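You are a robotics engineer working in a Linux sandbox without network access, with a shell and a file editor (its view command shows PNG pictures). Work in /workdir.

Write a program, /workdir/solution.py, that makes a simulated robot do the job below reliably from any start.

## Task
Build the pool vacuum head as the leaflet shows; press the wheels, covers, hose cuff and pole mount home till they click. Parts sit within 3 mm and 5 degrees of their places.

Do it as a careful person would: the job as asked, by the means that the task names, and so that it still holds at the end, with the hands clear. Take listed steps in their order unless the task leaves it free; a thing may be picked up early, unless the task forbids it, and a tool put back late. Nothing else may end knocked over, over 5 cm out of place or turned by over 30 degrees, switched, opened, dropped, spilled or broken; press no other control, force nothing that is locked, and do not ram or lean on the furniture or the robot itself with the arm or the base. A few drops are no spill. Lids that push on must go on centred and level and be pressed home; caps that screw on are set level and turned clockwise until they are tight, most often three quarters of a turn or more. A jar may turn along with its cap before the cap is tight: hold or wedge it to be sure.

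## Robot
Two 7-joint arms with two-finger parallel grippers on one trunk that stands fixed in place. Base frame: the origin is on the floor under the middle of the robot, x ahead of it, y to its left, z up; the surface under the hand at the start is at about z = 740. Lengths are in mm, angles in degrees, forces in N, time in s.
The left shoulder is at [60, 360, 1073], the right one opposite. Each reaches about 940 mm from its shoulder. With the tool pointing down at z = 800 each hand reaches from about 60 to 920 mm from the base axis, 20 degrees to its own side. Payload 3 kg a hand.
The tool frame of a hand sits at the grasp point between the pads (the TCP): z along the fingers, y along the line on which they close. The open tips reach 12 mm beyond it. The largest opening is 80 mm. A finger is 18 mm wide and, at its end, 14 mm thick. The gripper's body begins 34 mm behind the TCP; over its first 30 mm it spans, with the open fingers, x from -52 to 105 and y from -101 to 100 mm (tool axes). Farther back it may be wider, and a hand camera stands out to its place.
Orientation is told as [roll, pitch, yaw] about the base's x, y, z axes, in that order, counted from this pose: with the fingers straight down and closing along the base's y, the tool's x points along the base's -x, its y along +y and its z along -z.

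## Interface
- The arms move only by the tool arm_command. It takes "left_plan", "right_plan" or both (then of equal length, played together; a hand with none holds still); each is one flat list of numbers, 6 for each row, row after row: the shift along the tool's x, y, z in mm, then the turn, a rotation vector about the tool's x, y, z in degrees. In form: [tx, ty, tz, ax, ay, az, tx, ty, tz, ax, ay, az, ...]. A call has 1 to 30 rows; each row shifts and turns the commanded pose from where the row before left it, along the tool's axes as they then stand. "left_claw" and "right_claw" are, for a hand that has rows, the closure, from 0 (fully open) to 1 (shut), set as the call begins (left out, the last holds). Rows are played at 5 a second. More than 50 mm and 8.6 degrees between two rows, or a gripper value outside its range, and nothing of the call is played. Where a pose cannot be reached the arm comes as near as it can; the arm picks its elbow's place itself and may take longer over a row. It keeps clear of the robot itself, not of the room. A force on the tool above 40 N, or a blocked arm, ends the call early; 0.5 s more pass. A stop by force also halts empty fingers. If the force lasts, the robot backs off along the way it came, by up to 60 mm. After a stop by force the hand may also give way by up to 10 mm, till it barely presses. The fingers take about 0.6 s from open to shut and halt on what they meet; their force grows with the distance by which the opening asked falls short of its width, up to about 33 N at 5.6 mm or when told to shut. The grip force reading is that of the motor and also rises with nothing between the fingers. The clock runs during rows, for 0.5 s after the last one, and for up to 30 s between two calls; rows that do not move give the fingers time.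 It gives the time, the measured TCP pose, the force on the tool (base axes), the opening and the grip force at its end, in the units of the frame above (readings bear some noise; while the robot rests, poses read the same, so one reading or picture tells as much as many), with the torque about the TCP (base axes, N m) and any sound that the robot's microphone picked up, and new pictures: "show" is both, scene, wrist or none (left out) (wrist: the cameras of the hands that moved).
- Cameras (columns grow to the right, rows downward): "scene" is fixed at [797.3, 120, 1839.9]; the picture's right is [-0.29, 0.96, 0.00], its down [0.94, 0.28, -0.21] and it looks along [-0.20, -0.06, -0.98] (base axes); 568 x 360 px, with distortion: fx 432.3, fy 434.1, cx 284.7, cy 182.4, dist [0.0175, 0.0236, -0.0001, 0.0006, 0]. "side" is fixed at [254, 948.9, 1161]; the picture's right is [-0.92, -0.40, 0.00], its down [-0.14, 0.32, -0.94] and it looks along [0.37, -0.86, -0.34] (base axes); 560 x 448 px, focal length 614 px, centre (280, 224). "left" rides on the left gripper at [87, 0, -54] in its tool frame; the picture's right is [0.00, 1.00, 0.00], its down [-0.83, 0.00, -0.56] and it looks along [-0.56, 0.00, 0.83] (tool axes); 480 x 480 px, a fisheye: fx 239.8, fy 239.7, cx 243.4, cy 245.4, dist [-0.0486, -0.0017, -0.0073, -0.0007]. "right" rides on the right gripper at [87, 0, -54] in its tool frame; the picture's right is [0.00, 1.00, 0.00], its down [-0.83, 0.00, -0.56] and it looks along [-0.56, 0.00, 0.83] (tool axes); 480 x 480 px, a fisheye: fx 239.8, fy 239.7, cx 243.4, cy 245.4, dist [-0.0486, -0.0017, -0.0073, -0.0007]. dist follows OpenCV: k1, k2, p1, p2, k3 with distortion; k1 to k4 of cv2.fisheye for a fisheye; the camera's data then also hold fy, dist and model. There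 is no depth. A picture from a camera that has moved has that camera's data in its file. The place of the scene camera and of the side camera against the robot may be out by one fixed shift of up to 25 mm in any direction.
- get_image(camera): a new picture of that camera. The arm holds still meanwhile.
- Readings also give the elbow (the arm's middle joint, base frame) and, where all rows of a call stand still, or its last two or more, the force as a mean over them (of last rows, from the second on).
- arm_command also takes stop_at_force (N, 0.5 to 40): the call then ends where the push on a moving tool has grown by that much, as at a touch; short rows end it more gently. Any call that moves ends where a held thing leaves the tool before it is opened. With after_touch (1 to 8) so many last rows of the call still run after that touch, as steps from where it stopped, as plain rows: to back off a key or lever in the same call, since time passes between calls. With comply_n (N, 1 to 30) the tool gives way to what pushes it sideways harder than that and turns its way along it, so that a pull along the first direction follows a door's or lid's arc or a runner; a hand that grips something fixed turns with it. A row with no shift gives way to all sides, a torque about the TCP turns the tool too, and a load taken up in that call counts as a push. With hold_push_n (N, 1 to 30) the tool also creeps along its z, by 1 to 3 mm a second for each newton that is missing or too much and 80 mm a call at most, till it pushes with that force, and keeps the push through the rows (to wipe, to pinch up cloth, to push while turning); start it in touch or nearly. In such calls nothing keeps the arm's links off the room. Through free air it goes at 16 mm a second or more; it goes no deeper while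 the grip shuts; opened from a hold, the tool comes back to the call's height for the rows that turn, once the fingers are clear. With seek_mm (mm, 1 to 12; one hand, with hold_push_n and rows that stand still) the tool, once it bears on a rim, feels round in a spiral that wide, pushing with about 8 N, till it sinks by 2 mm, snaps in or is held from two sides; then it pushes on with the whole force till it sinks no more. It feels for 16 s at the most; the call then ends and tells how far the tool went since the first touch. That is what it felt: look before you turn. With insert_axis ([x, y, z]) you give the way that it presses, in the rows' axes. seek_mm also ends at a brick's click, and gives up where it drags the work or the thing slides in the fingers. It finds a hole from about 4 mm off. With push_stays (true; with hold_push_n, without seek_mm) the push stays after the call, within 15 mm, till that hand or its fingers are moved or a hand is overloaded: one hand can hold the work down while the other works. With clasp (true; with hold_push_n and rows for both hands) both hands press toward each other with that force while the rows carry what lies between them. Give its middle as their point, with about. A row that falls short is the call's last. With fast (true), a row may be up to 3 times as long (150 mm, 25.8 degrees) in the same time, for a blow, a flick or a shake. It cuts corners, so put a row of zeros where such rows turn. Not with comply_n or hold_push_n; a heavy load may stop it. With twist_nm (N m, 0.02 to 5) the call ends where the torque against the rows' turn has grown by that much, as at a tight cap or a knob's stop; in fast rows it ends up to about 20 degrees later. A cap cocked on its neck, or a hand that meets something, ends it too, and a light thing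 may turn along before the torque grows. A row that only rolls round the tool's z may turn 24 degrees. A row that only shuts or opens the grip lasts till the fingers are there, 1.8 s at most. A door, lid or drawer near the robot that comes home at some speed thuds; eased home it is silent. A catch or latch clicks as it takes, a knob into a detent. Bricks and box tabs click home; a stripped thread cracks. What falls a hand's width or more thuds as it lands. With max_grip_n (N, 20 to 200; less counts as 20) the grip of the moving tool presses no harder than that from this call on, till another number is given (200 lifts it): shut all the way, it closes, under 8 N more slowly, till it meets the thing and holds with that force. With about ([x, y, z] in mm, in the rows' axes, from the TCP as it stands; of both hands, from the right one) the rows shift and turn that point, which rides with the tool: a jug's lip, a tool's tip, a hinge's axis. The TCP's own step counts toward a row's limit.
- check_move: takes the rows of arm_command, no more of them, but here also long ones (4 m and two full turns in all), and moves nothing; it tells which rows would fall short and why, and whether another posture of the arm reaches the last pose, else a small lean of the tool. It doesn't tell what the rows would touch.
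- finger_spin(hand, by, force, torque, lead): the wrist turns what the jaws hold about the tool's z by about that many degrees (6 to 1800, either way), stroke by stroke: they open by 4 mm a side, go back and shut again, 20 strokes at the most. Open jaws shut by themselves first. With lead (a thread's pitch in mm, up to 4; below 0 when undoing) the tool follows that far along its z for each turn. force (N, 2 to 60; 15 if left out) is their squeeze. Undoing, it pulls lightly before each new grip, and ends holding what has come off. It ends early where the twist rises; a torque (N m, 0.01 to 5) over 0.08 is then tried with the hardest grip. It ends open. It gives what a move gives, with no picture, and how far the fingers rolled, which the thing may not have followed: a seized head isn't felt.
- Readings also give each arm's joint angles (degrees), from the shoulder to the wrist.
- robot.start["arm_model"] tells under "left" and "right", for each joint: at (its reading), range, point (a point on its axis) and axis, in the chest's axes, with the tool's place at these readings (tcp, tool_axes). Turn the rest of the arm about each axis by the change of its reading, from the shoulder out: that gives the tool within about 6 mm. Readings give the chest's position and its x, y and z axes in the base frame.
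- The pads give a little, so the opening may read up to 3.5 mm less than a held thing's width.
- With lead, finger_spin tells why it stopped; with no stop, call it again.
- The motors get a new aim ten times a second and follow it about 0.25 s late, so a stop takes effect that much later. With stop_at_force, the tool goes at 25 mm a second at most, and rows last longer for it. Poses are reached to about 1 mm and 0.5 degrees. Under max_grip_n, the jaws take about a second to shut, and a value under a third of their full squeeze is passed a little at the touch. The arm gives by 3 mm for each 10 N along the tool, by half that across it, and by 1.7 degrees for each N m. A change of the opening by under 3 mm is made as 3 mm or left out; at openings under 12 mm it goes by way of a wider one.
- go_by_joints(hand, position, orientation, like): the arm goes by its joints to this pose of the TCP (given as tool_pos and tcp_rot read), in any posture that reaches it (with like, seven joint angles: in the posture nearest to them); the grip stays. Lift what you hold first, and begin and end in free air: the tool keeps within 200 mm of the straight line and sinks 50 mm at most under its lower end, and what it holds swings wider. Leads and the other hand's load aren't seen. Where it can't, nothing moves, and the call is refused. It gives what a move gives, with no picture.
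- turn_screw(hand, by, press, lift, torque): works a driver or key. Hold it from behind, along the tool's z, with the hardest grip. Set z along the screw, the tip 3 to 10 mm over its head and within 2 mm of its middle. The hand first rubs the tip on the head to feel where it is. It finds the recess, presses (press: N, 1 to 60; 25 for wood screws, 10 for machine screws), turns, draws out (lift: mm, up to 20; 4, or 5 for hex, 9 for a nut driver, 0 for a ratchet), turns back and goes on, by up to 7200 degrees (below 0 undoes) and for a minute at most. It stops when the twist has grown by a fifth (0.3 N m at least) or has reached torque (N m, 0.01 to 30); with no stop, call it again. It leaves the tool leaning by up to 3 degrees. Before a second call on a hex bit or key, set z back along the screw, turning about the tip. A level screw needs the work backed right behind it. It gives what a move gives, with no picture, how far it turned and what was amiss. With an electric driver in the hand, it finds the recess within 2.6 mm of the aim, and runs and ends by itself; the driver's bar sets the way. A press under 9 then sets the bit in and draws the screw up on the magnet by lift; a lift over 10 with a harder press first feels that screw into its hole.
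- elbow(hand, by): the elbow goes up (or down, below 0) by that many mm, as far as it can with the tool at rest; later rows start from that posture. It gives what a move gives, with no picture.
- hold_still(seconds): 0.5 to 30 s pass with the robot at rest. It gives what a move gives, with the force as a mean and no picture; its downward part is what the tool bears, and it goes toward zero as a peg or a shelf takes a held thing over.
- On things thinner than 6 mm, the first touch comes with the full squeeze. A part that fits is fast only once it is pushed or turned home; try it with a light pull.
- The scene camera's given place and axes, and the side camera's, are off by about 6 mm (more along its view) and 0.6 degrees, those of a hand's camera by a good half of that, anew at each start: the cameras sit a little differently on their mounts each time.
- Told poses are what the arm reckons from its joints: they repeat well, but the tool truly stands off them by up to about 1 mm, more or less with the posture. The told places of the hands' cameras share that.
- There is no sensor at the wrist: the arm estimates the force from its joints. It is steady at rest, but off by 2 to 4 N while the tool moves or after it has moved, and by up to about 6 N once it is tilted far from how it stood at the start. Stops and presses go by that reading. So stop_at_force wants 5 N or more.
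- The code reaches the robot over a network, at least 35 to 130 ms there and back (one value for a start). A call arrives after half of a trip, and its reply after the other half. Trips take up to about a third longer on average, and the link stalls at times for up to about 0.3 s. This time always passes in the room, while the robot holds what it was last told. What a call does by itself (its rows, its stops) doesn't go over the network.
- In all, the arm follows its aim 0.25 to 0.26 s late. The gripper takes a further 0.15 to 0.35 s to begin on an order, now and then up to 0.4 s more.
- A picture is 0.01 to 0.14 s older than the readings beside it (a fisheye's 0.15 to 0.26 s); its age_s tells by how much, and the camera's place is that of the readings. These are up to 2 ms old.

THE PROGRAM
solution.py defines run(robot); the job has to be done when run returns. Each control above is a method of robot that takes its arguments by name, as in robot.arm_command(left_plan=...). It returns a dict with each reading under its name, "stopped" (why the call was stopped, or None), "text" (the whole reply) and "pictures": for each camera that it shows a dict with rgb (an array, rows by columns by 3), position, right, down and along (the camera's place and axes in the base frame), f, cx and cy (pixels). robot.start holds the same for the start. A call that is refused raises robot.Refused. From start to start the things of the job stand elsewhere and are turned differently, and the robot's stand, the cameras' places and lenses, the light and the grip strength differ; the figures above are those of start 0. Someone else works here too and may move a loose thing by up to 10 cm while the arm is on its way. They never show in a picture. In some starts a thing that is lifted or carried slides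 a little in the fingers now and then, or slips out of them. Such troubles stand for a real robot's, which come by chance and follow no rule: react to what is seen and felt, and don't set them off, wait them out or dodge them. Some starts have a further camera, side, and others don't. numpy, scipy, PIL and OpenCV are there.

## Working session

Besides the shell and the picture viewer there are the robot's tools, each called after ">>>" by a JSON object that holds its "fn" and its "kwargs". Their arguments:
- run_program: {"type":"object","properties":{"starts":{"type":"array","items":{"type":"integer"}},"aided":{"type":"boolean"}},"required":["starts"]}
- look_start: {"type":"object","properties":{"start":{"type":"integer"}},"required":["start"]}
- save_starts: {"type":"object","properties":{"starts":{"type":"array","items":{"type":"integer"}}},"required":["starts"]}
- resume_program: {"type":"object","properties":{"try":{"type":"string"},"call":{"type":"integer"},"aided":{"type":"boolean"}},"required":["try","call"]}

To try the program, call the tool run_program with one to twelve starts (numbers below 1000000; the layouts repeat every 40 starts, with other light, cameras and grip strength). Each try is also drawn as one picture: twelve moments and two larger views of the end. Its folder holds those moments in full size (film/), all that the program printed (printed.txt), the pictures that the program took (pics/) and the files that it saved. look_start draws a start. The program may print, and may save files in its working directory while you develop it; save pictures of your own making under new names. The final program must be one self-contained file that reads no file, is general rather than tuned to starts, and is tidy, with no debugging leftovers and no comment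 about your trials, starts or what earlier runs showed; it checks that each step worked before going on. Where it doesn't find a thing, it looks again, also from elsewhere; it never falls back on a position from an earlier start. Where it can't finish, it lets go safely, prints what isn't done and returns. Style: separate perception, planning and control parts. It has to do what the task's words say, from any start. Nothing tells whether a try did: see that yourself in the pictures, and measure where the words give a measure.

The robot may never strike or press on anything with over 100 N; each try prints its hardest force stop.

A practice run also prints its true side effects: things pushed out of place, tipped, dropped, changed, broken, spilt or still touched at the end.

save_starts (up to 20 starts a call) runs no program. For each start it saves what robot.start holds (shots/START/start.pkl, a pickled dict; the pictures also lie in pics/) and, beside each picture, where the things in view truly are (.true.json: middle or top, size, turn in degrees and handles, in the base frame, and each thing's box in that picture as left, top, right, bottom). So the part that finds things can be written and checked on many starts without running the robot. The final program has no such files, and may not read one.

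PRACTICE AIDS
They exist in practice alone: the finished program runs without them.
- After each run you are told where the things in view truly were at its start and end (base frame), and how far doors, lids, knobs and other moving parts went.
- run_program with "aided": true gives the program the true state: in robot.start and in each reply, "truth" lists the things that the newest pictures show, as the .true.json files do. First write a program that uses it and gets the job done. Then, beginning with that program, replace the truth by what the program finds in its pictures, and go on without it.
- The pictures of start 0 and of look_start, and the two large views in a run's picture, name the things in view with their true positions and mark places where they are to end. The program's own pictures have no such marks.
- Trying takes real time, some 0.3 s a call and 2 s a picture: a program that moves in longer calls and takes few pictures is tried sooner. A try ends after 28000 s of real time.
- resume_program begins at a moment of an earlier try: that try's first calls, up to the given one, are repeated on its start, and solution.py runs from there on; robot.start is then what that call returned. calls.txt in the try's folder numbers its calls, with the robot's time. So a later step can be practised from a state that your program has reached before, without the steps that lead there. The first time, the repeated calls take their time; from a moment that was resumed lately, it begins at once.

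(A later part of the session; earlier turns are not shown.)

```bash
cd /workdir/dev; cat src/32_find.py
```

```text
CREDIBLE = 0.3   # the least quality of a sighting that counts


def around(place, half):
    """A square area of the bench: x from, to, y from, to."""
    return np.repeat(place[:2], 2) + half * np.array([-1, 1, -1, 1])


def colour_match(kind, pose, views):
    """How much of a thing's surface the views see, and how much of that has its colour.

    Faces that look sideways lie in the shade and count less.
    """
    points, normals = (values[:500] for values in kind.mesh.surface)
    seen, shown = [0.0], [0.0]
    lit = 0.3 + np.maximum(normals @ pose[2, :3], 0)
    for view in views:
        eye = apply(inv(pose), view.eye)
        facing = (unit(eye - points) * normals).sum(1)
        area = np.where(facing > 0.15, lit * facing * ~kind.mesh.hides(eye, points), 0)
        weight = area * view.sees(apply(pose, points)) / (area.sum() + 1e-9)
        seen.append(weight.sum())
        shown.append(weight @ view.sample(view.colours[kind.colour], view.project(apply(pose, points))))
    return max(seen), sum(shown) / (sum(seen) + 1e-9)


def best_views(views, pose, count=3):
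    """The views that see a place from nearest by and most nearly from above."""
    around = pose[:3, 3] + 25 * np.array([X, -X, Y, -Y, 0 * Z])
    worth = [view.sees(around).mean() * (view.eye - pose[:3, 3])[2] / ((view.eye - pose[:3, 3]) ** 2).sum()
             for view in views]
    return [views[i] for i in np.argsort(worth)[::-1][:count] if worth[i] > 0.4 * max(worth)]


def evidence(views, colour, grid):
    """How well the views bear out a colour at each point of a level grid, from -1 to 1."""
    total, weights = np.zeros(grid.shape[:2], np.float32), 1e-30
    for view in views:
        sight = grid[1::3, 1::3] - view.eye
        ends = view.eye + sight * (TABLE - view.eye[2]) / sight[..., 2:]
        weight = view.sees(ends.reshape(-1, 3)).reshape(ends.shape[:2]) * (sight[..., 2] / (sight ** 2).sum(2)) ** 4
        weight = cv2.resize(weight, grid.shape[1::-1], interpolation=cv2.INTER_NEAREST)
        total = total + weight * (2 * view.sample(view.colours[colour], view.project(grid)) - 1)
        weights = weights + weight
    return (total / weights).astype(np.float32)


def footprint(mesh, pose, pitch):
    """A filter that answers to the mesh's outline as seen from above."""
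    half = int(mesh.radius / pitch) + 6
    inside = np.zeros((2 * half + 1,) * 2, np.uint8)
    cv2.fillConvexPoly(inside, cv2.convexHull(
        np.rint(16 * (apply(pose, mesh.corners)[:, :2] / pitch + half)).astype(np.int32)), 1, shift=4)
    ring = ndimage.binary_dilation(inside, iterations=4) & (inside == 0)
    return (inside / inside.sum() - 0.5 * ring / ring.sum()).astype(np.float32)


def rough_poses(kind, views, area, rest, count):
    """Poses in one attitude where the kind's colour fills its footprint."""
    pitch = max(3.0, kind.mesh.radius / 45)
    margin = kind.mesh.radius * np.array([-1, 1, -1, 1])
    grid = plane_points(*np.add(area, margin), pitch) + rest[2, 3] * Z
    seen = evidence(views, kind.colour, grid)
    yaws = np.arange(0, 360, 10)
    scores = np.array([cv2.filter2D(seen, -1, footprint(kind.mesh, turn(Z, yaw) @ rest, pitch),
                                    borderType=cv2.BORDER_CONSTANT) for yaw in yaws])
    best, poses = scores.max(0), []
    peaks = np.argwhere((best == ndimage.maximum_filter(best, 11)) & (best > (0.25 if kind is BODY else 0.55)))
    for row, column in sorted(peaks, key=lambda peak: -best[tuple(peak)])[:count]:
        here, tried = scores[:, row, column], []
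        for index in np.argsort(-here):
            pose = shift(*grid[row, column, :2]) @ turn(Z, yaws[index]) @ rest
            if here[index] > here.max() - 0.15 and len(tried) < 8 and all(
                    gap_between(kind.nearest_twin(pose, other), other)[1] > 0.7 * np.degrees(
                        min(16 / kind.mesh.radius + 0.15, 0.45)) for other in tried):
                tried.append(pose)
        poses += tried
    return poses


@dataclass
class Sighting:
    """A kind at a pose, and how well the pictures show it there, from 0 to 1."""
    kind: Kind
    pose: np.ndarray
    quality: float

    def overlaps(self, other):
        for one, two in ((self, other), (other, self)):
            low, high = two.kind.mesh.corners.min(0), two.kind.mesh.corners.max(0)
            core = apply(inv(two.pose) @ one.pose, 0.7 * one.kind.mesh.surface[0])
            if ((core > low) & (core < high)).all(1).mean() > 0.3:
                return True
        return False

    def sinks_into(self, body):
        """Whether the part would reach well into the table or into the body's plate."""
        corners = apply(inv(body.pose) @ self.pose, self.kind.mesh.corners)
        over_plate = (np.abs(corners[:, :2]) < (146, 76)).all(1)
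        over_slot = (np.abs(np.abs(corners[:, :2]) - FORKS[-1]) < (12, 26)).all(1)
        return (corners[:, 2] - PLATE * (over_plate & ~over_slot)).min() < -3.5


def sight(kind, pose, views, spread, reach):
    """Fits a kind near a pose and judges the fit by its edges and its colour."""
    fit = fit_edges(kind.mesh, pose, views, spread, reach)
    seen, shown = colour_match(kind, fit.pose, views)
    enough = 0.15 if kind is BODY else 0.5
    return Sighting(kind, kind.nearest_twin(fit.pose, pose), fit.support * shown * min(1.0, seen / enough))


def sight_lying(kind, pose, views, play):
    """Sights a thing that lies about this far from a pose, and settles it on the table if it fits."""
    nearest = min(np.linalg.norm(view.eye - pose[:3, 3]) for view in views)
    angle = np.degrees(play / kind.mesh.radius)
    tilt = 0.3 if len(kind.ups) == 1 else angle
    free = sight(kind, pose, views, [play, play, play / 2, tilt, tilt, 1.5 * angle], 4 + 400 * play / nearest)
    up = max((twin[:3, :3] @ up for twin in kind.turns for up in kind.ups), key=lambda up: up @ free.pose[2, :3])
    if kind.is_round and abs(up[2]) < 0.99:
        up = np.r_[unit(free.pose[2, :2]) * np.hypot(*up[:2]), up[2]]
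    rest = swing(free.pose[:3, :3] @ up, Z) @ free.pose
    rest[:3, 3] = *free.pose[:2, 3], TABLE - (kind.mesh.corners @ rest[2, :3]).min() * bool(kind.seats)
    if gap_between(rest, free.pose)[0] > 6 or gap_between(rest, free.pose)[1] > 10:
        return free
    level = min(0.5, 30 / kind.mesh.radius)
    settled = sight(kind, rest, views, [2, 2, 0.5, level, level, angle / 2], 4 + 400 / nearest)
    settled.quality *= 1.1
    return max(free, settled, key=lambda one: one.quality)


def attitudes(kind, thorough):
    """The poses over the table's origin in which a kind is looked for, the usual one first."""
    rests = [raised(kind.resting(up), TABLE) for up in kind.ups]
    if thorough and kind.seats:
        rests += [raised(kind.resting(unit(up + 0.5 * way)), TABLE + 8) for up in kind.ups[:2]
                  for way in (X, -X, Y, -Y, Z) if abs(way @ up) < 0.5]
        rests += [raised(rest, height) for rest in rests for height in (PLATE, 2 * PLATE)]
    return rests


def sight_past(known, kind, pose, views):
    """Sights a kind near a rough pose, past the known things. The body takes its seated parts along."""
    riders = [thing for thing in known if kind is BODY and thing.state == "seated"]
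    one = Sighting(kind, pose, 0.0)
    for _ in range(2 if riders else 1):
        blockers = [Thing(thing.kind, one.pose @ thing.kind.seats[thing.seat]) if thing in riders else thing
                    for thing in known]
        if near := best_views([view.past(blockers) for view in views], one.pose):
            one = sight_lying(kind, one.pose, near, 5 + kind.mesh.radius / 30)
    return one


def find(kinds, views, known, area, thorough):
    """Looks for one thing of each listed kind, all of one family, where no known thing is.

    The family's other kinds are tried too, so that none of them is taken for what is wanted.
    """
    family = kinds[0].family
    alike = [thing for thing in known if family == "paper" or thing.kind.family in (family, "paper")]
    masked, open_views = ([view.past(things) for view in views] for things in (alike, known))
    body = next((thing for thing in known if thing.kind is BODY), None)
    sightings = []
    for kind in (kind for kind in KINDS if kind.family == family):
        for rank, rest in enumerate(attitudes(kind, thorough and kind in kinds)):
            for pose in rough_poses(kind, masked, area, rest, len(kinds) + 1):
                sightings.append(sight_past(known, kind, pose, views))
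                sightings[-1].quality *= (0.88 if rank else 1.0) * (1.0 if kind in kinds else 0.8)
        for seat in kind.seats if body and kind in kinds else ():
            pose = body.pose @ raised(seat, 3.0 * kind.clicks)
            seen, shown = colour_match(kind, pose, open_views)
            if seen > 0.3 and shown > 0.5:
                sightings.append(sight(kind, pose, best_views(open_views, pose), [1, 1, 2, 3, 3, 3], 6))
    if body and kinds[0].seats:
        sightings = [one for one in sightings if not one.sinks_into(body)]
    wanted, found = list(kinds), []
    for one in sorted(sightings, key=lambda one: -one.quality):
        if one.quality > CREDIBLE and not any(one.overlaps(other) for other in found + alike):
            if one.kind in wanted:
                wanted.remove(one.kind)
                found.append(one)
            elif one.kind not in kinds:
                alike.append(one)
    return found


def camera_mount(views, body):
    """How a hand's camera truly sits against its told pose, from views of the body at rest.

    Returns the mount and the worst misfit of a view, in units of what a view may be out.
    """
    body, unknowns = frame((*body[:2, 3], TABLE), body[:3, 0], Z), np.zeros(9)
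    prior = np.array([4, 4, 6, 0.4, 0.4, 0.4, 20, 20, 5])

    def model(values):
        return step_pose(values[:6]), shift(*values[6:8]) @ body @ turn(Z, values[8])

    def misfits(values):
        mount, pose = model(values)
        seen = [told @ mount @ relative for told, relative, _ in samples]
        return np.concatenate([values / prior] + [
            weight @ np.r_[(one - pose)[:3, 3], pose_step(one @ inv(pose))[3:]]
            for one, (_, _, weight) in zip(seen, samples)])

    for play, reach in ((7.0, 16), (3.0, 6)):
        mount, pose = model(unknowns)
        samples, spread = [], play * np.array([1, 1, 1, 0.15, 0.15, 0.2])
        for view in views:
            view.pose = view.told @ mount
            fit = fit_edges(BODY.mesh, pose, [view], spread, reach)
            if fit.support > 0.35 and fit.count > 100:
                wobble = 0.3 + np.linalg.norm(view.eye - pose[:3, 3]) / 700
                noise = inv(fit.information + np.diag(spread ** -2)) + np.diag([wobble] * 3 + [0.1] * 3) ** 2
                samples.append((view.told, inv(view.pose) @ fit.pose, np.linalg.cholesky(inv(noise)).T))
        if len(samples) < max(3, len(views) - 3):
            return np.eye(4), np.inf
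        unknowns = least_squares(misfits, unknowns, loss="soft_l1", f_scale=2).x
    return model(unknowns)[0], np.abs(misfits(unknowns)[9:]).max()


@dataclass
class Hold:
    """A part in a hand: its grasp as last seen, and as the pads took it or it last slid to."""
    thing: Thing
    grasp: Grasp
    anchor: np.ndarray
    tries: int = 3   # how often more the part is taken onward in this grasp before it is laid down

    SLIDES = [(0, 0, 0), (7, 0, 0), (-7, 0, 0), (0, 7, 0), (0, -7, 0), (0, 0, 14), (0, 0, -14),
              (14, 0, 0), (-14, 0, 0), (0, -14, 0), (0, 0, 30), (0, 0, -30)]  # x, z and pitch

    @classmethod
    def taken(cls, thing, pose, tool, grasp, gap):
        """The hold on a part that lay at this pose when the fingers shut on it."""
        if grasp.rough:
            return cls(thing, Grasp(inv(pose) @ tool, gap, rough=True), inv(pose) @ tool, tries=0)
        if thing.kind is WEIGHT and grasp.width < 20 and (gap < 16.6) != (grasp.width < 17):
            grasp = Grasp(turn(Y, 90) @ grasp.pose, 34 - grasp.width)  # it lay on its other face
            pose = pose @ turn(Y, -90)
        hold = cls(thing, grasp, grasp.pose)
        hold.anchor = hold.squared(inv(thing.kind.nearest_twin(pose, tool @ inv(grasp.pose))) @ tool)
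        hold.grasp = Grasp(hold.anchor, grasp.width)
        return hold

    def squared(self, grip):
        """The pads centre and square a part; only its place in their plane is left to chance."""
        closing = self.anchor[:3, 1]
        if self.thing.kind is POLE_MOUNT:
            closing = unit(grip[:3, 1] * [1, 1, 0])
        square = swing(grip[:3, 1], closing) @ grip
        square[:3, 3] = grip[:3, 3] - closing * (closing @ grip[:3, 3])
        return square

    def see(self, tool, views, height=None):
        """Fits the part in the fingers and tells whether it is there; height is its felt z, if any."""
        kind, pose = self.thing.kind, tool @ inv(self.anchor)
        twist = np.r_[0, 0, 0, np.abs(self.anchor[2, :3])] * (kind is POLE_MOUNT)
        firm = 2.5 * twist + [0.6, 0.4, 0.6, 0.25, 0.7, 0.25]
        loose = 5 * twist + [4, 0.4, 4, 0.25, 7, 0.25]
        if height is not None:
            pose, firm[[0, 2, 4]] = raised(pose, height - pose[2, 3]), (2.0, 0.3, 1.5)
        best = fit_edges(kind.mesh, pose, views, firm, 5, tool)
        stayed = best.support
        for x, z, pitch in self.SLIDES:
            slid = Fit(tool @ shift(x, 0, z) @ turn(Y, pitch) @ inv(self.anchor))
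            for spread, reach in ((loose, 22), (np.minimum(loose, 2), 6)):
                slid = fit_edges(kind.mesh, tool @ inv(self.squared(inv(slid.pose) @ tool)), views, spread, reach, tool)
            if slid.support > max(stayed + 0.07, best.support):
                best = slid
            if best.support == stayed > 0.46 or best.support > 0.7:
                break
        self.grasp = Grasp(inv(kind.nearest_twin(best.pose, pose)) @ tool, self.grasp.width)
        self.thing.pose = tool @ inv(self.grasp.pose)
        if best.support > stayed or height is not None:
            self.anchor = self.squared(self.grasp.pose)
        return best.support > 0.3


class Scene:
    """What is known of all the things on the table."""

    def __init__(self):
        parts = [Thing(kind) for kind in LEAFLET_ORDER for _ in kind.seats]
        self.body, self.leaflet = Thing(BODY), Thing(LEAFLET)
        self.things = [self.body, self.leaflet, Thing(HOLDER)] + parts

    def among(self, *states):
        return [thing for thing in self.things if thing.state in states]

    def besides(self, thing=None):
        """All that stands on the table but this thing, as far as its place is known."""
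        return [other for other in self.among("loose", "seated", "lost")
                if other is not thing and other.pose is not None]

    def free_seats(self, kind):
        taken = [thing.seat for thing in self.among("seated") if thing.kind is kind]
        return [seat for seat in range(len(kind.seats)) if seat not in taken]

    def next_kind(self):
        """What the leaflet fits next."""
        return next(kind for kind in LEAFLET_ORDER if self.free_seats(kind))

    def lies_on_body(self, thing):
        return (np.abs((inv(self.body.pose) @ thing.pose)[:2, 3]) < (160, 90)).all()

    def place(self, thing, pose):
        """Notes where a thing lies; what sits on the body goes with the body."""
        thing.pose, thing.state, thing.vain_searches = pose, "loose", 0
        for part in self.among("seated"):
            part.pose = self.body.pose @ part.kind.seats[part.seat]

    def views_of(self, thing, views):
        others = [other for other in self.among("loose", "seated", "held") if other is not thing]
        return [view.past(others) for view in views]

    def follow(self, thing, views, play=3.0):
        """Fits a thing anew near its known pose; it counts as lost if the views don't show it there."""
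        one = sight_lying(thing.kind, thing.pose, self.views_of(thing, views), play)
        if one.quality > CREDIBLE:
            self.place(thing, one.pose)
        else:
            thing.state = "lost"
        return thing.state == "loose"

    def sits(self, thing, views):
        """Whether the views, taken from different heights, show a part in its seat and not on top of it."""
        seat = self.body.pose @ thing.kind.seats[thing.seat]
        one = sight(thing.kind, seat, self.views_of(thing, views), [1.5, 1.5, 2.5, 3, 3, 2], 8)
        distance, angle = gap_between(seat, one.pose)
        return one.quality > CREDIBLE and distance < 6 and angle < 11 and one.pose[2, 3] < seat[2, 3] + 2

    def share_seen(self, thing, views):
        return colour_match(thing.kind, thing.pose, self.views_of(thing, views))[0]

    def is_missing(self, thing, view):
        """Whether a thing's place is in plain sight and has little of its colour."""
        near = np.linalg.norm(view.eye - thing.pose[:3, 3]) < 280 + thing.kind.mesh.radius
        seen, shown = colour_match(thing.kind, thing.pose, self.views_of(thing, [view]))
        return near and seen > 0.7 and shown < 0.3

    def review(self, view, but=None):
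        """Follows the body, and what has left its place, in a view taken for another end."""
        for thing in self.among("loose"):
            if thing is not but and (self.is_missing(thing, view)
                                     or thing is self.body and self.share_seen(thing, [view]) > 0.35):
                if not self.follow(thing, [view], 4.0):
                    self.search([view], around(view.eye, 220))

    def search(self, views, area=BENCH, thorough=False, families=("blue", "paper", "brown", "yellow", "plain")):
        """Looks for lost things, family by family, the large ones first."""
        area = np.clip(area, np.repeat(BENCH[::2], 2), np.repeat(BENCH[1::2], 2))
        for family in families:
            lost = [thing for thing in self.among("lost") if thing.kind.family == family]
            if lost:
                known = self.among("loose", "seated", "held")
                for one in find([thing.kind for thing in lost], views, known, area, thorough):
                    self.place(next(t for t in lost if t.kind is one.kind and t.state == "lost"), one.pose)
```

```bash
cd /workdir/dev; cat src/40_planning.py
```

```text
# ======================================================================================
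# Planning
# ======================================================================================

GATE = 75.0        # straight approaches begin this far out
BERTH = 14.0       # free moves keep this far from everything
CRUISE = 800.0     # and stay this high, since loose things may have been moved
MOST_LEAN = 42.0   # of the tool from the vertical, near the table


def about(axis, angles):
    return Rotation.from_rotvec(np.multiply.outer(np.nan_to_num(angles), axis)).as_matrix()


class Arm:
    """Kinematics of one arm. A posture is its seven joint angles."""

    UPPER, FORE, HAND = np.array([[82.5, 0, 316], [-82.5, 0, 384], [-88, 0, 207]])
    RADII = np.array([85, 80, 80, 80, 75, 75, 80, 85, 62.0])

    def __init__(self, model, chest):
        self.shoulder = np.add(chest, model["point"][0])
        self.limits = np.array(model["range"], float)
        self.signs = np.where(np.arange(7) % 2, 1.0, np.sign(model["axis"][0][2]))
        side = np.sign(self.shoulder[1])
        self.parked = self.posture(shift(330, 520 * side, TABLE + 290) @ turn(Z, 30 * side) @ TOOL_DOWN)[0]

    def forward(self, postures):
        """The tool's poses, and the middles of balls (RADII) that fill the links."""
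        q = np.radians(np.atleast_2d(postures) * self.signs).T
        upper = about(Z, q[0]) @ about(Y, q[1]) @ about(Z, q[2])
        fore = upper @ about(Y, q[3])
        hand = fore @ about(Z, q[4]) @ about(Y, q[5])
        elbow = self.shoulder + upper @ self.UPPER
        wrist = elbow + fore @ self.FORE
        tools = np.tile(np.eye(4), (len(wrist), 1, 1))
        tools[:, :3, :3], tools[:, :3, 3] = hand @ about(Z, q[6]), wrist + hand @ self.HAND
        balls = [self.shoulder + share * (elbow - self.shoulder) for share in (0, 0.35, 0.7, 1)]
        balls += [wrist - share * fore[..., 2] for share in (290, 190, 95, 0)]
        return tools, np.stack(balls + [wrist + hand @ (self.HAND * X)], 1)

    def postures(self, tool):
        """All postures with the tool at this pose, in closed form for each angle of the last joint."""
        q7 = np.radians(np.arange(*self.limits[6], 1.5)) * self.signs[6]
        hand = tool[:3, :3] @ about(Z, -q7)
        back = np.einsum("nji,nj->ni", hand, self.shoulder - tool[:3, 3] + hand @ self.HAND)
        upper, fore = np.linalg.norm(self.UPPER), np.linalg.norm(self.FORE)
        bend = ((back ** 2).sum(1) - upper ** 2 - fore ** 2) / (2 * upper * fore)
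        q4 = (np.arccos(np.clip(bend, -1, 1)) + np.arctan2(*self.UPPER[::2]) - np.arctan2(*self.FORE[::2]))
        seen = -self.FORE - about(Y, -q4) @ self.UPPER
        slant = seen[:, 2] / np.hypot(back[:, 0], back[:, 2])
        real = (np.abs(bend) < 1) & (np.abs(slant) < 1)
        if not real.any():
            return np.zeros((0, 7))
        q4, q7, hand, back, seen, slant = (v[real] for v in (q4, q7, hand, back, seen, slant))
        found = []
        for wrist in (1, -1):
            q6 = wrist * np.arccos(slant) - np.arctan2(back[:, 0], back[:, 2])
            bent = np.einsum("nij,nj->ni", about(Y, q6), back)
            q5 = np.arctan2(0, seen[:, 0]) - np.arctan2(bent[:, 1], bent[:, 0])
            m = hand @ about(Y, -q6) @ about(Z, -q5) @ about(Y, -q4)
            found += [np.column_stack([np.arctan2(s * m[:, 1, 2], s * m[:, 0, 2]),
                                       s * np.arccos(np.clip(m[:, 2, 2], -1, 1)),
                                       np.arctan2(s * m[:, 2, 1], -s * m[:, 2, 0]), q4, q5, q6, q7])
                      for s in (1, -1)]
        low, high = self.limits.T
        found = (np.degrees(np.vstack(found)) * self.signs - low) % 360 + low
        return found[((found > low + 4) & (found < high - 4)).all(1)]

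    def strain(self, postures):
        """Grows near the joints' limits, near full stretch and away from elbow up."""
        room = np.minimum(postures - self.limits[:, 0], self.limits[:, 1] - postures)
        return ((np.maximum(0, 28 - room) ** 2).sum(-1) / 120
                + (np.maximum(0, 62 - postures[..., 3]) / 14) ** 2
                + ((postures[..., [0, 2, 4]] / [70, 55, 90]) ** 2).sum(-1))

    def posture(self, tool, like=None):
        """The easiest posture for a tool pose and its strain; (None, inf) if out of reach."""
        found = self.postures(tool)
        if not len(found):
            return None, np.inf
        strain = self.strain(found)
        best = (strain if like is None else strain + (((found - like) / 12) ** 2).sum(1)).argmin()
        return found[best], strain[best]


def box_distance(boxes, points):
    """The least distance from any of the points to any of the boxes; below zero inside."""
    if not len(points):
        return np.inf
    out = [np.maximum(boxes[:, 0, i, None] - points[:, i], points[:, i] - boxes[:, 1, i, None]) for i in range(3)]
    deepest = np.maximum(np.maximum(out[0], out[1]), out[2]).min()
    return deepest if deepest < 0 else np.sqrt(sum(np.maximum(one, 0) ** 2 for one in out).min())


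def lowest(tool, boxes):
    return (apply(tool, boxes.mean(1))[:, 2] - (boxes[:, 1] - boxes[:, 0]) / 2 @ np.abs(tool[2, :3])).min()


class Obstacles:
    """The table and the surfaces of some things, to measure a hand's distance from."""

    def __init__(self, things):
        self.floor = TABLE
        self.points = np.concatenate([np.zeros((0, 3))] + [
            apply(thing.pose, thing.kind.mesh.surface[0]) for thing in things])
        self.tree = cKDTree(self.points)

    def distance(self, tool, boxes, limit):
        """From boxes that ride with the tool to the nearest thing or the table, up to the limit."""
        least = min(limit, lowest(tool, boxes) - self.floor)
        low, high = boxes.min((0, 1)) - limit, boxes.max((0, 1)) + limit
        local = tool[:3, :3].T @ (self.points[self.points[:, 2] > lowest(tool, boxes) - limit] - tool[:3, 3]).T
        near = ((local > low[:, None]) & (local < high[:, None])).all(0)
        return min(least, box_distance(boxes, local[:, near].T))

    def ball_distance(self, balls):
        """From the balls of an arm's links to the nearest thing or the table."""
        nearest = self.tree.query(balls, distance_upper_bound=150)[0]
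        return (np.minimum(nearest, balls[..., 2] - TABLE) - Arm.RADII).min()


def load_boxes(kind, grip, gap):
    """The boxes of a hand, with one more round the part that it holds."""
    corners = apply(inv(grip), kind.mesh.corners)
    return np.concatenate([hand_boxes(gap), [[corners.min(0), corners.max(0)]]])


def lean_of(tool):
    return math.degrees(math.acos(max(-1.0, min(1.0, -tool[2, 2]))))


def gate_of(tool):
    """Where the straight way along the fingers to a pick begins."""
    return backed(tool, GATE / np.cos(np.radians(lean_of(tool))))


@dataclass
class Choice:
    """One way to do a step: the hand, the tool's pose, the grasp, and what all the rest costs."""
    cost: float = np.inf
    hand: str = None
    tool: np.ndarray = None
    grasp: Grasp = None
    seat: int = None


def cheapest(choices):
    return min(choices, key=lambda choice: choice.cost, default=Choice())


def room_between(given, taken):
    """How far apart two hands with these grasps stay as they come and go, up to 7 mm."""
    room, boxes = 7.0, hand_boxes(given.gap)
    low, high = boxes.min((0, 1)) - room, boxes.max((0, 1)) + room
    for giver, taker in ((0, 0), (0, 15), (15, 0), (0, 35), (35, 0)):
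        if room > 0:
            points = apply(inv(backed(given.pose, giver)) @ backed(taken.pose, taker), hand_outline(taken.gap))
            room = min(room, box_distance(boxes, points[((points > low) & (points < high)).all(1)]))
    return room


@lru_cache(maxsize=None)
def exchange(kind, given, taken):
    """The best pose, in a part's frame, for a second hand to take it in this grasp."""
    choices = []
    for twin in kind.turns:
        tool = twin @ taken.pose
        between = angle_between(given.pose[:3, 2], tool[:3, 2])
        room = room_between(given, Grasp(tool, taken.width)) if between > 75 else 0
        if room > 2:
            choices.append(Choice(8 / room + ((between - 100) / 60) ** 2, tool=tool))
    return cheapest(choices)


def rough_grasps(kind, pose):
    """Yields grasps from above on a part however it lies, the firmest first."""
    leans = [np.eye(4)] + [turn(turn(Z, heading)[:3, 0], lean) for lean in (20, 36) for heading in range(0, 360, 45)]
    found = []
    for lean, yaw in itertools.product(leans, range(0, 180, 15)):
        axes = inv(pose) @ shift(*pose[:3, 3]) @ lean @ turn(Z, yaw) @ TOOL_DOWN
        points = apply(inv(axes), kind.mesh.surface[0][:2000])
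        for along, depth in itertools.product((0, -10, 10, -22, 22, -45, 45), (26, 18, 12, 8)):
            column = points[np.abs(points[:, 0] - along) < 9]
            tips = column[:, 2].min(initial=np.inf) + depth
            held = column[column[:, 2] < tips]
            core = held[(np.abs(held[:, 0] - along) < 6) & (held[:, 2] < tips - 3), 1]
            if len(core) > 8 and 8 < np.ptp(held[:, 1]) < 68:
                low, high = held[:, 1].min(), held[:, 1].max()
                first, second = held[held[:, 1] < low + 1].mean(0), held[held[:, 1] > high - 1].mean(0)
                wedge, skew = high - low - np.ptp(core), np.hypot(*(second - first)[::2]) / (high - low)
                cost = (0.6 * wedge ** 2 + 10 * skew ** 2 + (np.hypot(along, (low + high) / 2) / 12) ** 2
                        + (14 / depth) ** 2 + (lean_of(lean @ TOOL_DOWN) / 20) ** 2)
                found.append((cost, axes @ shift(along, (low + high) / 2, tips - 12), high - low))
    for cost, grip, width in sorted(found, key=lambda one: one[0])[:1500]:
        yield from (Grasp(grip @ twin, width, cost, rough=True) for twin in HALF_TURN)


class PartPlanner:
    """Finds the way of one part to a free seat: pick, hand over or set down, and insert."""

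    HANDOVER, DETOUR = 6.0, 25.0

    def __init__(self, arms, scene, thing):
        self.arms, self.scene, self.thing, self.kind = arms, scene, thing, thing.kind
        self.obstacles = Obstacles(scene.besides(thing))
        self.insertion = lru_cache(maxsize=None)(self.insertion)
        self.handover = lru_cache(maxsize=None)(self.handover)

    def reach_cost(self, hand, tool, gate, grasp, least):
        """The cost of coming straight from the gate to a tool pose and working the jaws there.

        It is inf if that leaves less room than the least.
        """
        if lean_of(tool) > MOST_LEAN:
            return np.inf
        arm, boxes, room = self.arms[hand], hand_boxes(grasp.gap, grasp.width), 6.0
        for share in (0, 0.2, 0.45, 0.7, 1):
            room = min(room, self.obstacles.distance(shift(*share * (gate - tool)[:3, 3]) @ tool, boxes, 6))
            if room < least:
                return np.inf
        posture, strain = arm.posture(tool)
        if posture is None:
            return np.inf
        outer = arm.posture(gate, posture)[0]
        if outer is None or np.abs(outer - posture).max() > 45:
            return np.inf
        if self.obstacles.ball_distance(arm.forward([posture, outer])[1]) < BERTH:
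            return np.inf
        return strain + (lean_of(tool) / 20) ** 2 + 2 / max(room, 0.5)

    def seat_cost(self, hand, tool, grasp, least):
        if lean_of(tool) > 22 - 4 * least or grasp.width > 40:
            return np.inf
        return self.reach_cost(hand, tool, raised(tool, GATE), grasp, least)

    def insertion(self, hand, grasp):
        """The best free seat for the part as this hand holds it."""
        choices = []
        for seat in self.open_seats:
            for twin in self.kind.turns:
                tool = self.scene.body.pose @ self.kind.seats[seat] @ twin @ grasp.pose
                choices.append(Choice(self.seat_cost(hand, tool, grasp, 0.3), hand, tool, grasp, seat))
        return cheapest(choices)

    @cached_property
    def open_seats(self):
        """The free seats that no loose thing lies in or over."""
        strays = Obstacles([thing for thing in self.scene.among("loose") if thing not in (self.thing, self.scene.body)])
        seats = {seat: apply(self.scene.body.pose @ self.kind.seats[seat], self.kind.mesh.surface[0])
                 for seat in self.scene.free_seats(self.kind)}
        return [seat for seat, points in seats.items()
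                if strays.tree.query(np.vstack([points, points + 15 * Z]), distance_upper_bound=2.5)[0].min() > 2]

    def handover(self, hand, grasp, depth=2):
        """The best grasp for the other hand to take the part in, on its way to a seat."""
        best, taker = Choice(), OTHER[hand]
        for taken in sorted(self.kind.grasps, key=lambda one: one.cost):
            rest = self.HANDOVER + taken.cost
            if rest >= best.cost:
                break
            onward = self.insertion(taker, taken).cost
            if depth > 1 and onward > self.HANDOVER and taken.cost < 1.6:
                onward = min(onward, self.handover(taker, taken, depth - 1).cost)
            if rest + onward < best.cost:
                meeting = exchange(self.kind, grasp, taken)
                best = cheapest([best, Choice(rest + onward + meeting.cost, taker, meeting.tool, taken)])
        return best

    def onward_cost(self, hand, grasp):
        direct = self.insertion(hand, grasp).cost
        return direct if direct < self.HANDOVER else min(direct, self.handover(hand, grasp).cost)

    def take_cost(self, hand, tool, grasp, failed):
        """The cost of reaching a part, raised for each pick like it that has failed."""
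        return (self.reach_cost(hand, tool, gate_of(tool), grasp, 1.2)
                + sum(6 for side, other in failed if side == hand and max(gap_between(other, tool)) < 12))

    def pick(self, pose, detour=DETOUR, failed=()):
        """The best pick of the part at this pose; detour is the cost of setting it down elsewhere."""
        best = Choice()
        for grasp, hand in itertools.product(sorted(self.kind.grasps, key=lambda one: one.cost), self.arms):
            tools = sorted((pose @ twin @ grasp.pose for twin in self.kind.turns), key=lean_of)
            if grasp.cost >= best.cost or lean_of(tools[0]) > MOST_LEAN:
                continue
            reach = cheapest(Choice(self.take_cost(hand, tool, grasp, failed), tool=tool)
                             for tool in tools if grasp.cost + (lean_of(tool) / 20) ** 2 < best.cost)
            if grasp.cost + reach.cost < best.cost:
                cost = grasp.cost + reach.cost + min(self.onward_cost(hand, grasp), detour)
                best = cheapest([best, Choice(cost, hand, reach.tool, grasp)])
        for grasp in rough_grasps(self.kind, pose) if best.cost > detour + 8 else ():
            if detour + 8 + grasp.cost >= best.cost:
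                break
            tool = pose @ grasp.pose
            best = cheapest([best] + [Choice(detour + 5 + grasp.cost + self.take_cost(hand, tool, grasp, failed),
                                             hand, tool, grasp) for hand in self.arms])
        return best

    def set_down(self, hand, grasp):
        """Where to lay the held part on the table so that it can be taken well from there."""
        hanging = TOOL_DOWN @ inv(grasp.pose)
        hanging = raised(hanging, -min(apply(hanging, self.kind.mesh.corners)[:, 2].min(), -14))
        hanging[:2, 3] = 0
        settled = min((self.kind.resting(up) @ twin for up in self.kind.ups for twin in self.kind.turns),
                      key=lambda pose: lean_of(pose @ grasp.pose))
        fallback = Choice()
        for spot in itertools.islice(self.free_spots(), 8):
            for rest in (settled, hanging):
                tools = [shift(*spot, TABLE) @ turn(Z, yaw) @ rest @ grasp.pose for yaw in range(0, 360, 30)]
                choices = [Choice(self.reach_cost(hand, tool, raised(tool, GATE), grasp, 0.5), hand, tool, grasp)
                           for tool in tools]
                choices = sorted((one for one in choices if one.cost < np.inf), key=lambda one: one.cost)
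                for choice in choices[:2]:
                    if rest is hanging or self.pick(choice.tool @ inv(grasp.pose), np.inf).cost < self.DETOUR:
                        return choice
                if choices:
                    fallback = cheapest([fallback] + choices)
                    break
        return fallback

    def free_spots(self):
        """Yields places of bare table that lie well apart, the roomiest and handiest first."""
        spots = plane_points(360, 780, -380, 380, 20).reshape(-1, 3) + (TABLE + 12) * Z
        room = np.minimum(self.obstacles.tree.query(spots)[0] - self.kind.mesh.radius, 60)
        order, given = np.argsort(np.linalg.norm(spots[:, :2] - (480, 0), axis=1) / 8 - room), []
        for spot in spots[order][room[order] > 15, :2]:
            if all(np.linalg.norm(spot - other) > 70 for other in given):
                given.append(spot)
                yield spot

    def crowding(self, pose):
        """Whether the part at this pose would come close to another thing."""
        return self.obstacles.tree.query(apply(pose, self.kind.mesh.surface[0]))[0].min() < 8

    def meeting_place(self, hand, given, taken):
        """The best pose of the part for a handover: low, easy for both arms, over bare table."""
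        grasps = {hand: given, OTHER[hand]: taken}
        left, right = (grasps[side].pose[:3, 2] for side in ("left", "right"))
        middle = (given.pose[:3, 3] + taken.pose[:3, 3]) / 2
        down = left + right if np.linalg.norm(left + right) > 0.3 else -given.pose[:3, 0]
        pair, found = frame(middle, right - left, down), []
        for x, y, forward in itertools.product((380, 460, 540, 620), (-120, 0, 120), (0, 25)):
            below = self.obstacles.tree.query([x, y, TABLE + 15])[0]
            for height in (110, 140, 180, 240):
                pose = shift(x, y, TABLE + height) @ turn(Y, -forward) @ frame((0, 0, 0), Y, -Z) @ inv(pair)
                cost = height / 40 + 3 * (below < 45)
                for side, grasp in grasps.items():
                    cost += self.meeting_cost(side, pose @ grasp.pose, grasp) if cost < np.inf else 0
                if cost < np.inf:
                    found.append(Choice(cost, tool=pose))
                    break
        return cheapest(found).tool

    def meeting_cost(self, hand, tool, grasp):
        arm = self.arms[hand]
        if self.obstacles.distance(tool, load_boxes(self.kind, grasp.pose, 80), 30) < BERTH + 8:
            return np.inf
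        posture, strain = arm.posture(tool)
        if posture is None:
            return np.inf
        outer = arm.posture(backed(tool, GATE), posture)[0]
        if outer is None or np.abs(outer - posture).max() > 45:
            return np.inf
        clear = self.obstacles.ball_distance(arm.forward([posture, outer])[1]) > BERTH + 8
        return strain if clear else np.inf


class PathPlanner:
    """Finds moves by the joints that keep one arm and its load off the things and the other arm."""

    def __init__(self, arm, boxes, obstacles, other_arm, other_posture, other_boxes):
        self.arm, self.boxes, self.obstacles = arm, boxes, obstacles
        tools, balls = other_arm.forward(other_posture)
        self.other_tool, self.other_balls, self.other_boxes = tools[0], balls[0], other_boxes
        self.outline = boxes_mesh(boxes).surface[0][::6]

    def room(self, posture):
        """The least distance from the arm in this posture to anything, up to twice the berth."""
        (tool,), (balls,) = self.arm.forward(posture)
        apart = np.linalg.norm(balls[:, None] - self.other_balls, axis=2) - Arm.RADII[:, None] - Arm.RADII
        outline = apply(tool, self.outline)
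        to_links = np.linalg.norm(outline[:, None] - self.other_balls, axis=2) - Arm.RADII
        back = inv(self.other_tool)
        to_hand = [box_distance(self.other_boxes, apply(back, balls[i:i + 1])) - Arm.RADII[i] for i in (-3, -2, -1)]
        return min(self.obstacles.distance(tool, self.boxes, 2 * BERTH), self.obstacles.ball_distance(balls),
                   apart.min(), to_links.min(), *to_hand, box_distance(self.other_boxes, apply(back, outline)))

    def is_clear(self, start, goal, least):
        steps = np.linspace(start, goal, int(np.abs((goal - start) * [1, 1, 1, 1, 0.5, 0.5, 0.25]).max() / 1.5) + 3)
        places = self.arm.forward(steps)[0][:, :3, 3]
        if places[:, 2].min() < min(places[0, 2], places[-1, 2]) - 35:
            return False
        order = np.argsort(np.random.default_rng(0).random(len(steps)))
        return all(self.room(steps[i]) >= least for i in order)

    def paths(self, start, goal):
        """Yields clear lists of postures that end at the goal, the shortest first."""
        ends = [lowest(tool, self.boxes) for tool in self.arm.forward([start, goal])[0]]
        self.obstacles.floor = min(CRUISE, *ends) - BERTH
        least = min(BERTH, self.room(start) - 1, self.room(goal) - 1)
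        if self.room(goal) < 4:
            return
        lift, random = -np.eye(7)[1], np.random.default_rng(0)
        routes = [[]] + [[start + share * (goal - start) + angle * lift for share in shares]
                         for angle in (5, 10, 18, 30) for shares in ((0.5,), (0.2, 0.8), (0, 0.5, 1))]
        routes += [[start + 12 * lift, self.arm.parked, goal + 12 * lift]]
        routes += [[start + 8 * lift, (start + goal) / 2 + 15 * lift + random.normal(0, 22, 7), goal + 8 * lift]
                   for _ in range(40)]
        for route in routes:
            stops = [start] + [np.clip(via, self.arm.limits[:, 0] + 6, self.arm.limits[:, 1] - 6)
                               for via in route] + [goal]
            if all(self.is_clear(a, b, least) for a, b in zip(stops, stops[1:])):
                yield stops[1:]


def viewpoints(arm, boxes, obstacles, target, height, heading):
    """Tool poses that put the camera over a target, best first; heading counts from the arm's reach."""
    outward = np.degrees(np.arctan2(*(target - arm.shoulder)[1::-1]))
    found = []
    for yaw, lean, ahead in itertools.product(range(-180, 180, 30), (0, 18, 35), (50, 0)):
        tool = (shift(*target) @ turn(Z, outward) @ turn(Y, -lean) @ turn(Z, yaw) @ TOOL_DOWN
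                @ shift(-ahead, 0, -height))
        posture, strain = arm.posture(tool)
        cost = strain + (lean / 18) ** 2 + (ahead == 0) + (((yaw - heading + 180) % 360 - 180) / 25) ** 2
        found.append((cost, tool, posture))
    for cost, tool, posture in sorted(found, key=lambda one: one[0]):
        if (cost < np.inf and obstacles.distance(tool, boxes, 30) > BERTH + 10
                and obstacles.ball_distance(arm.forward(posture)[1]) > BERTH + 10):
            yield tool
```

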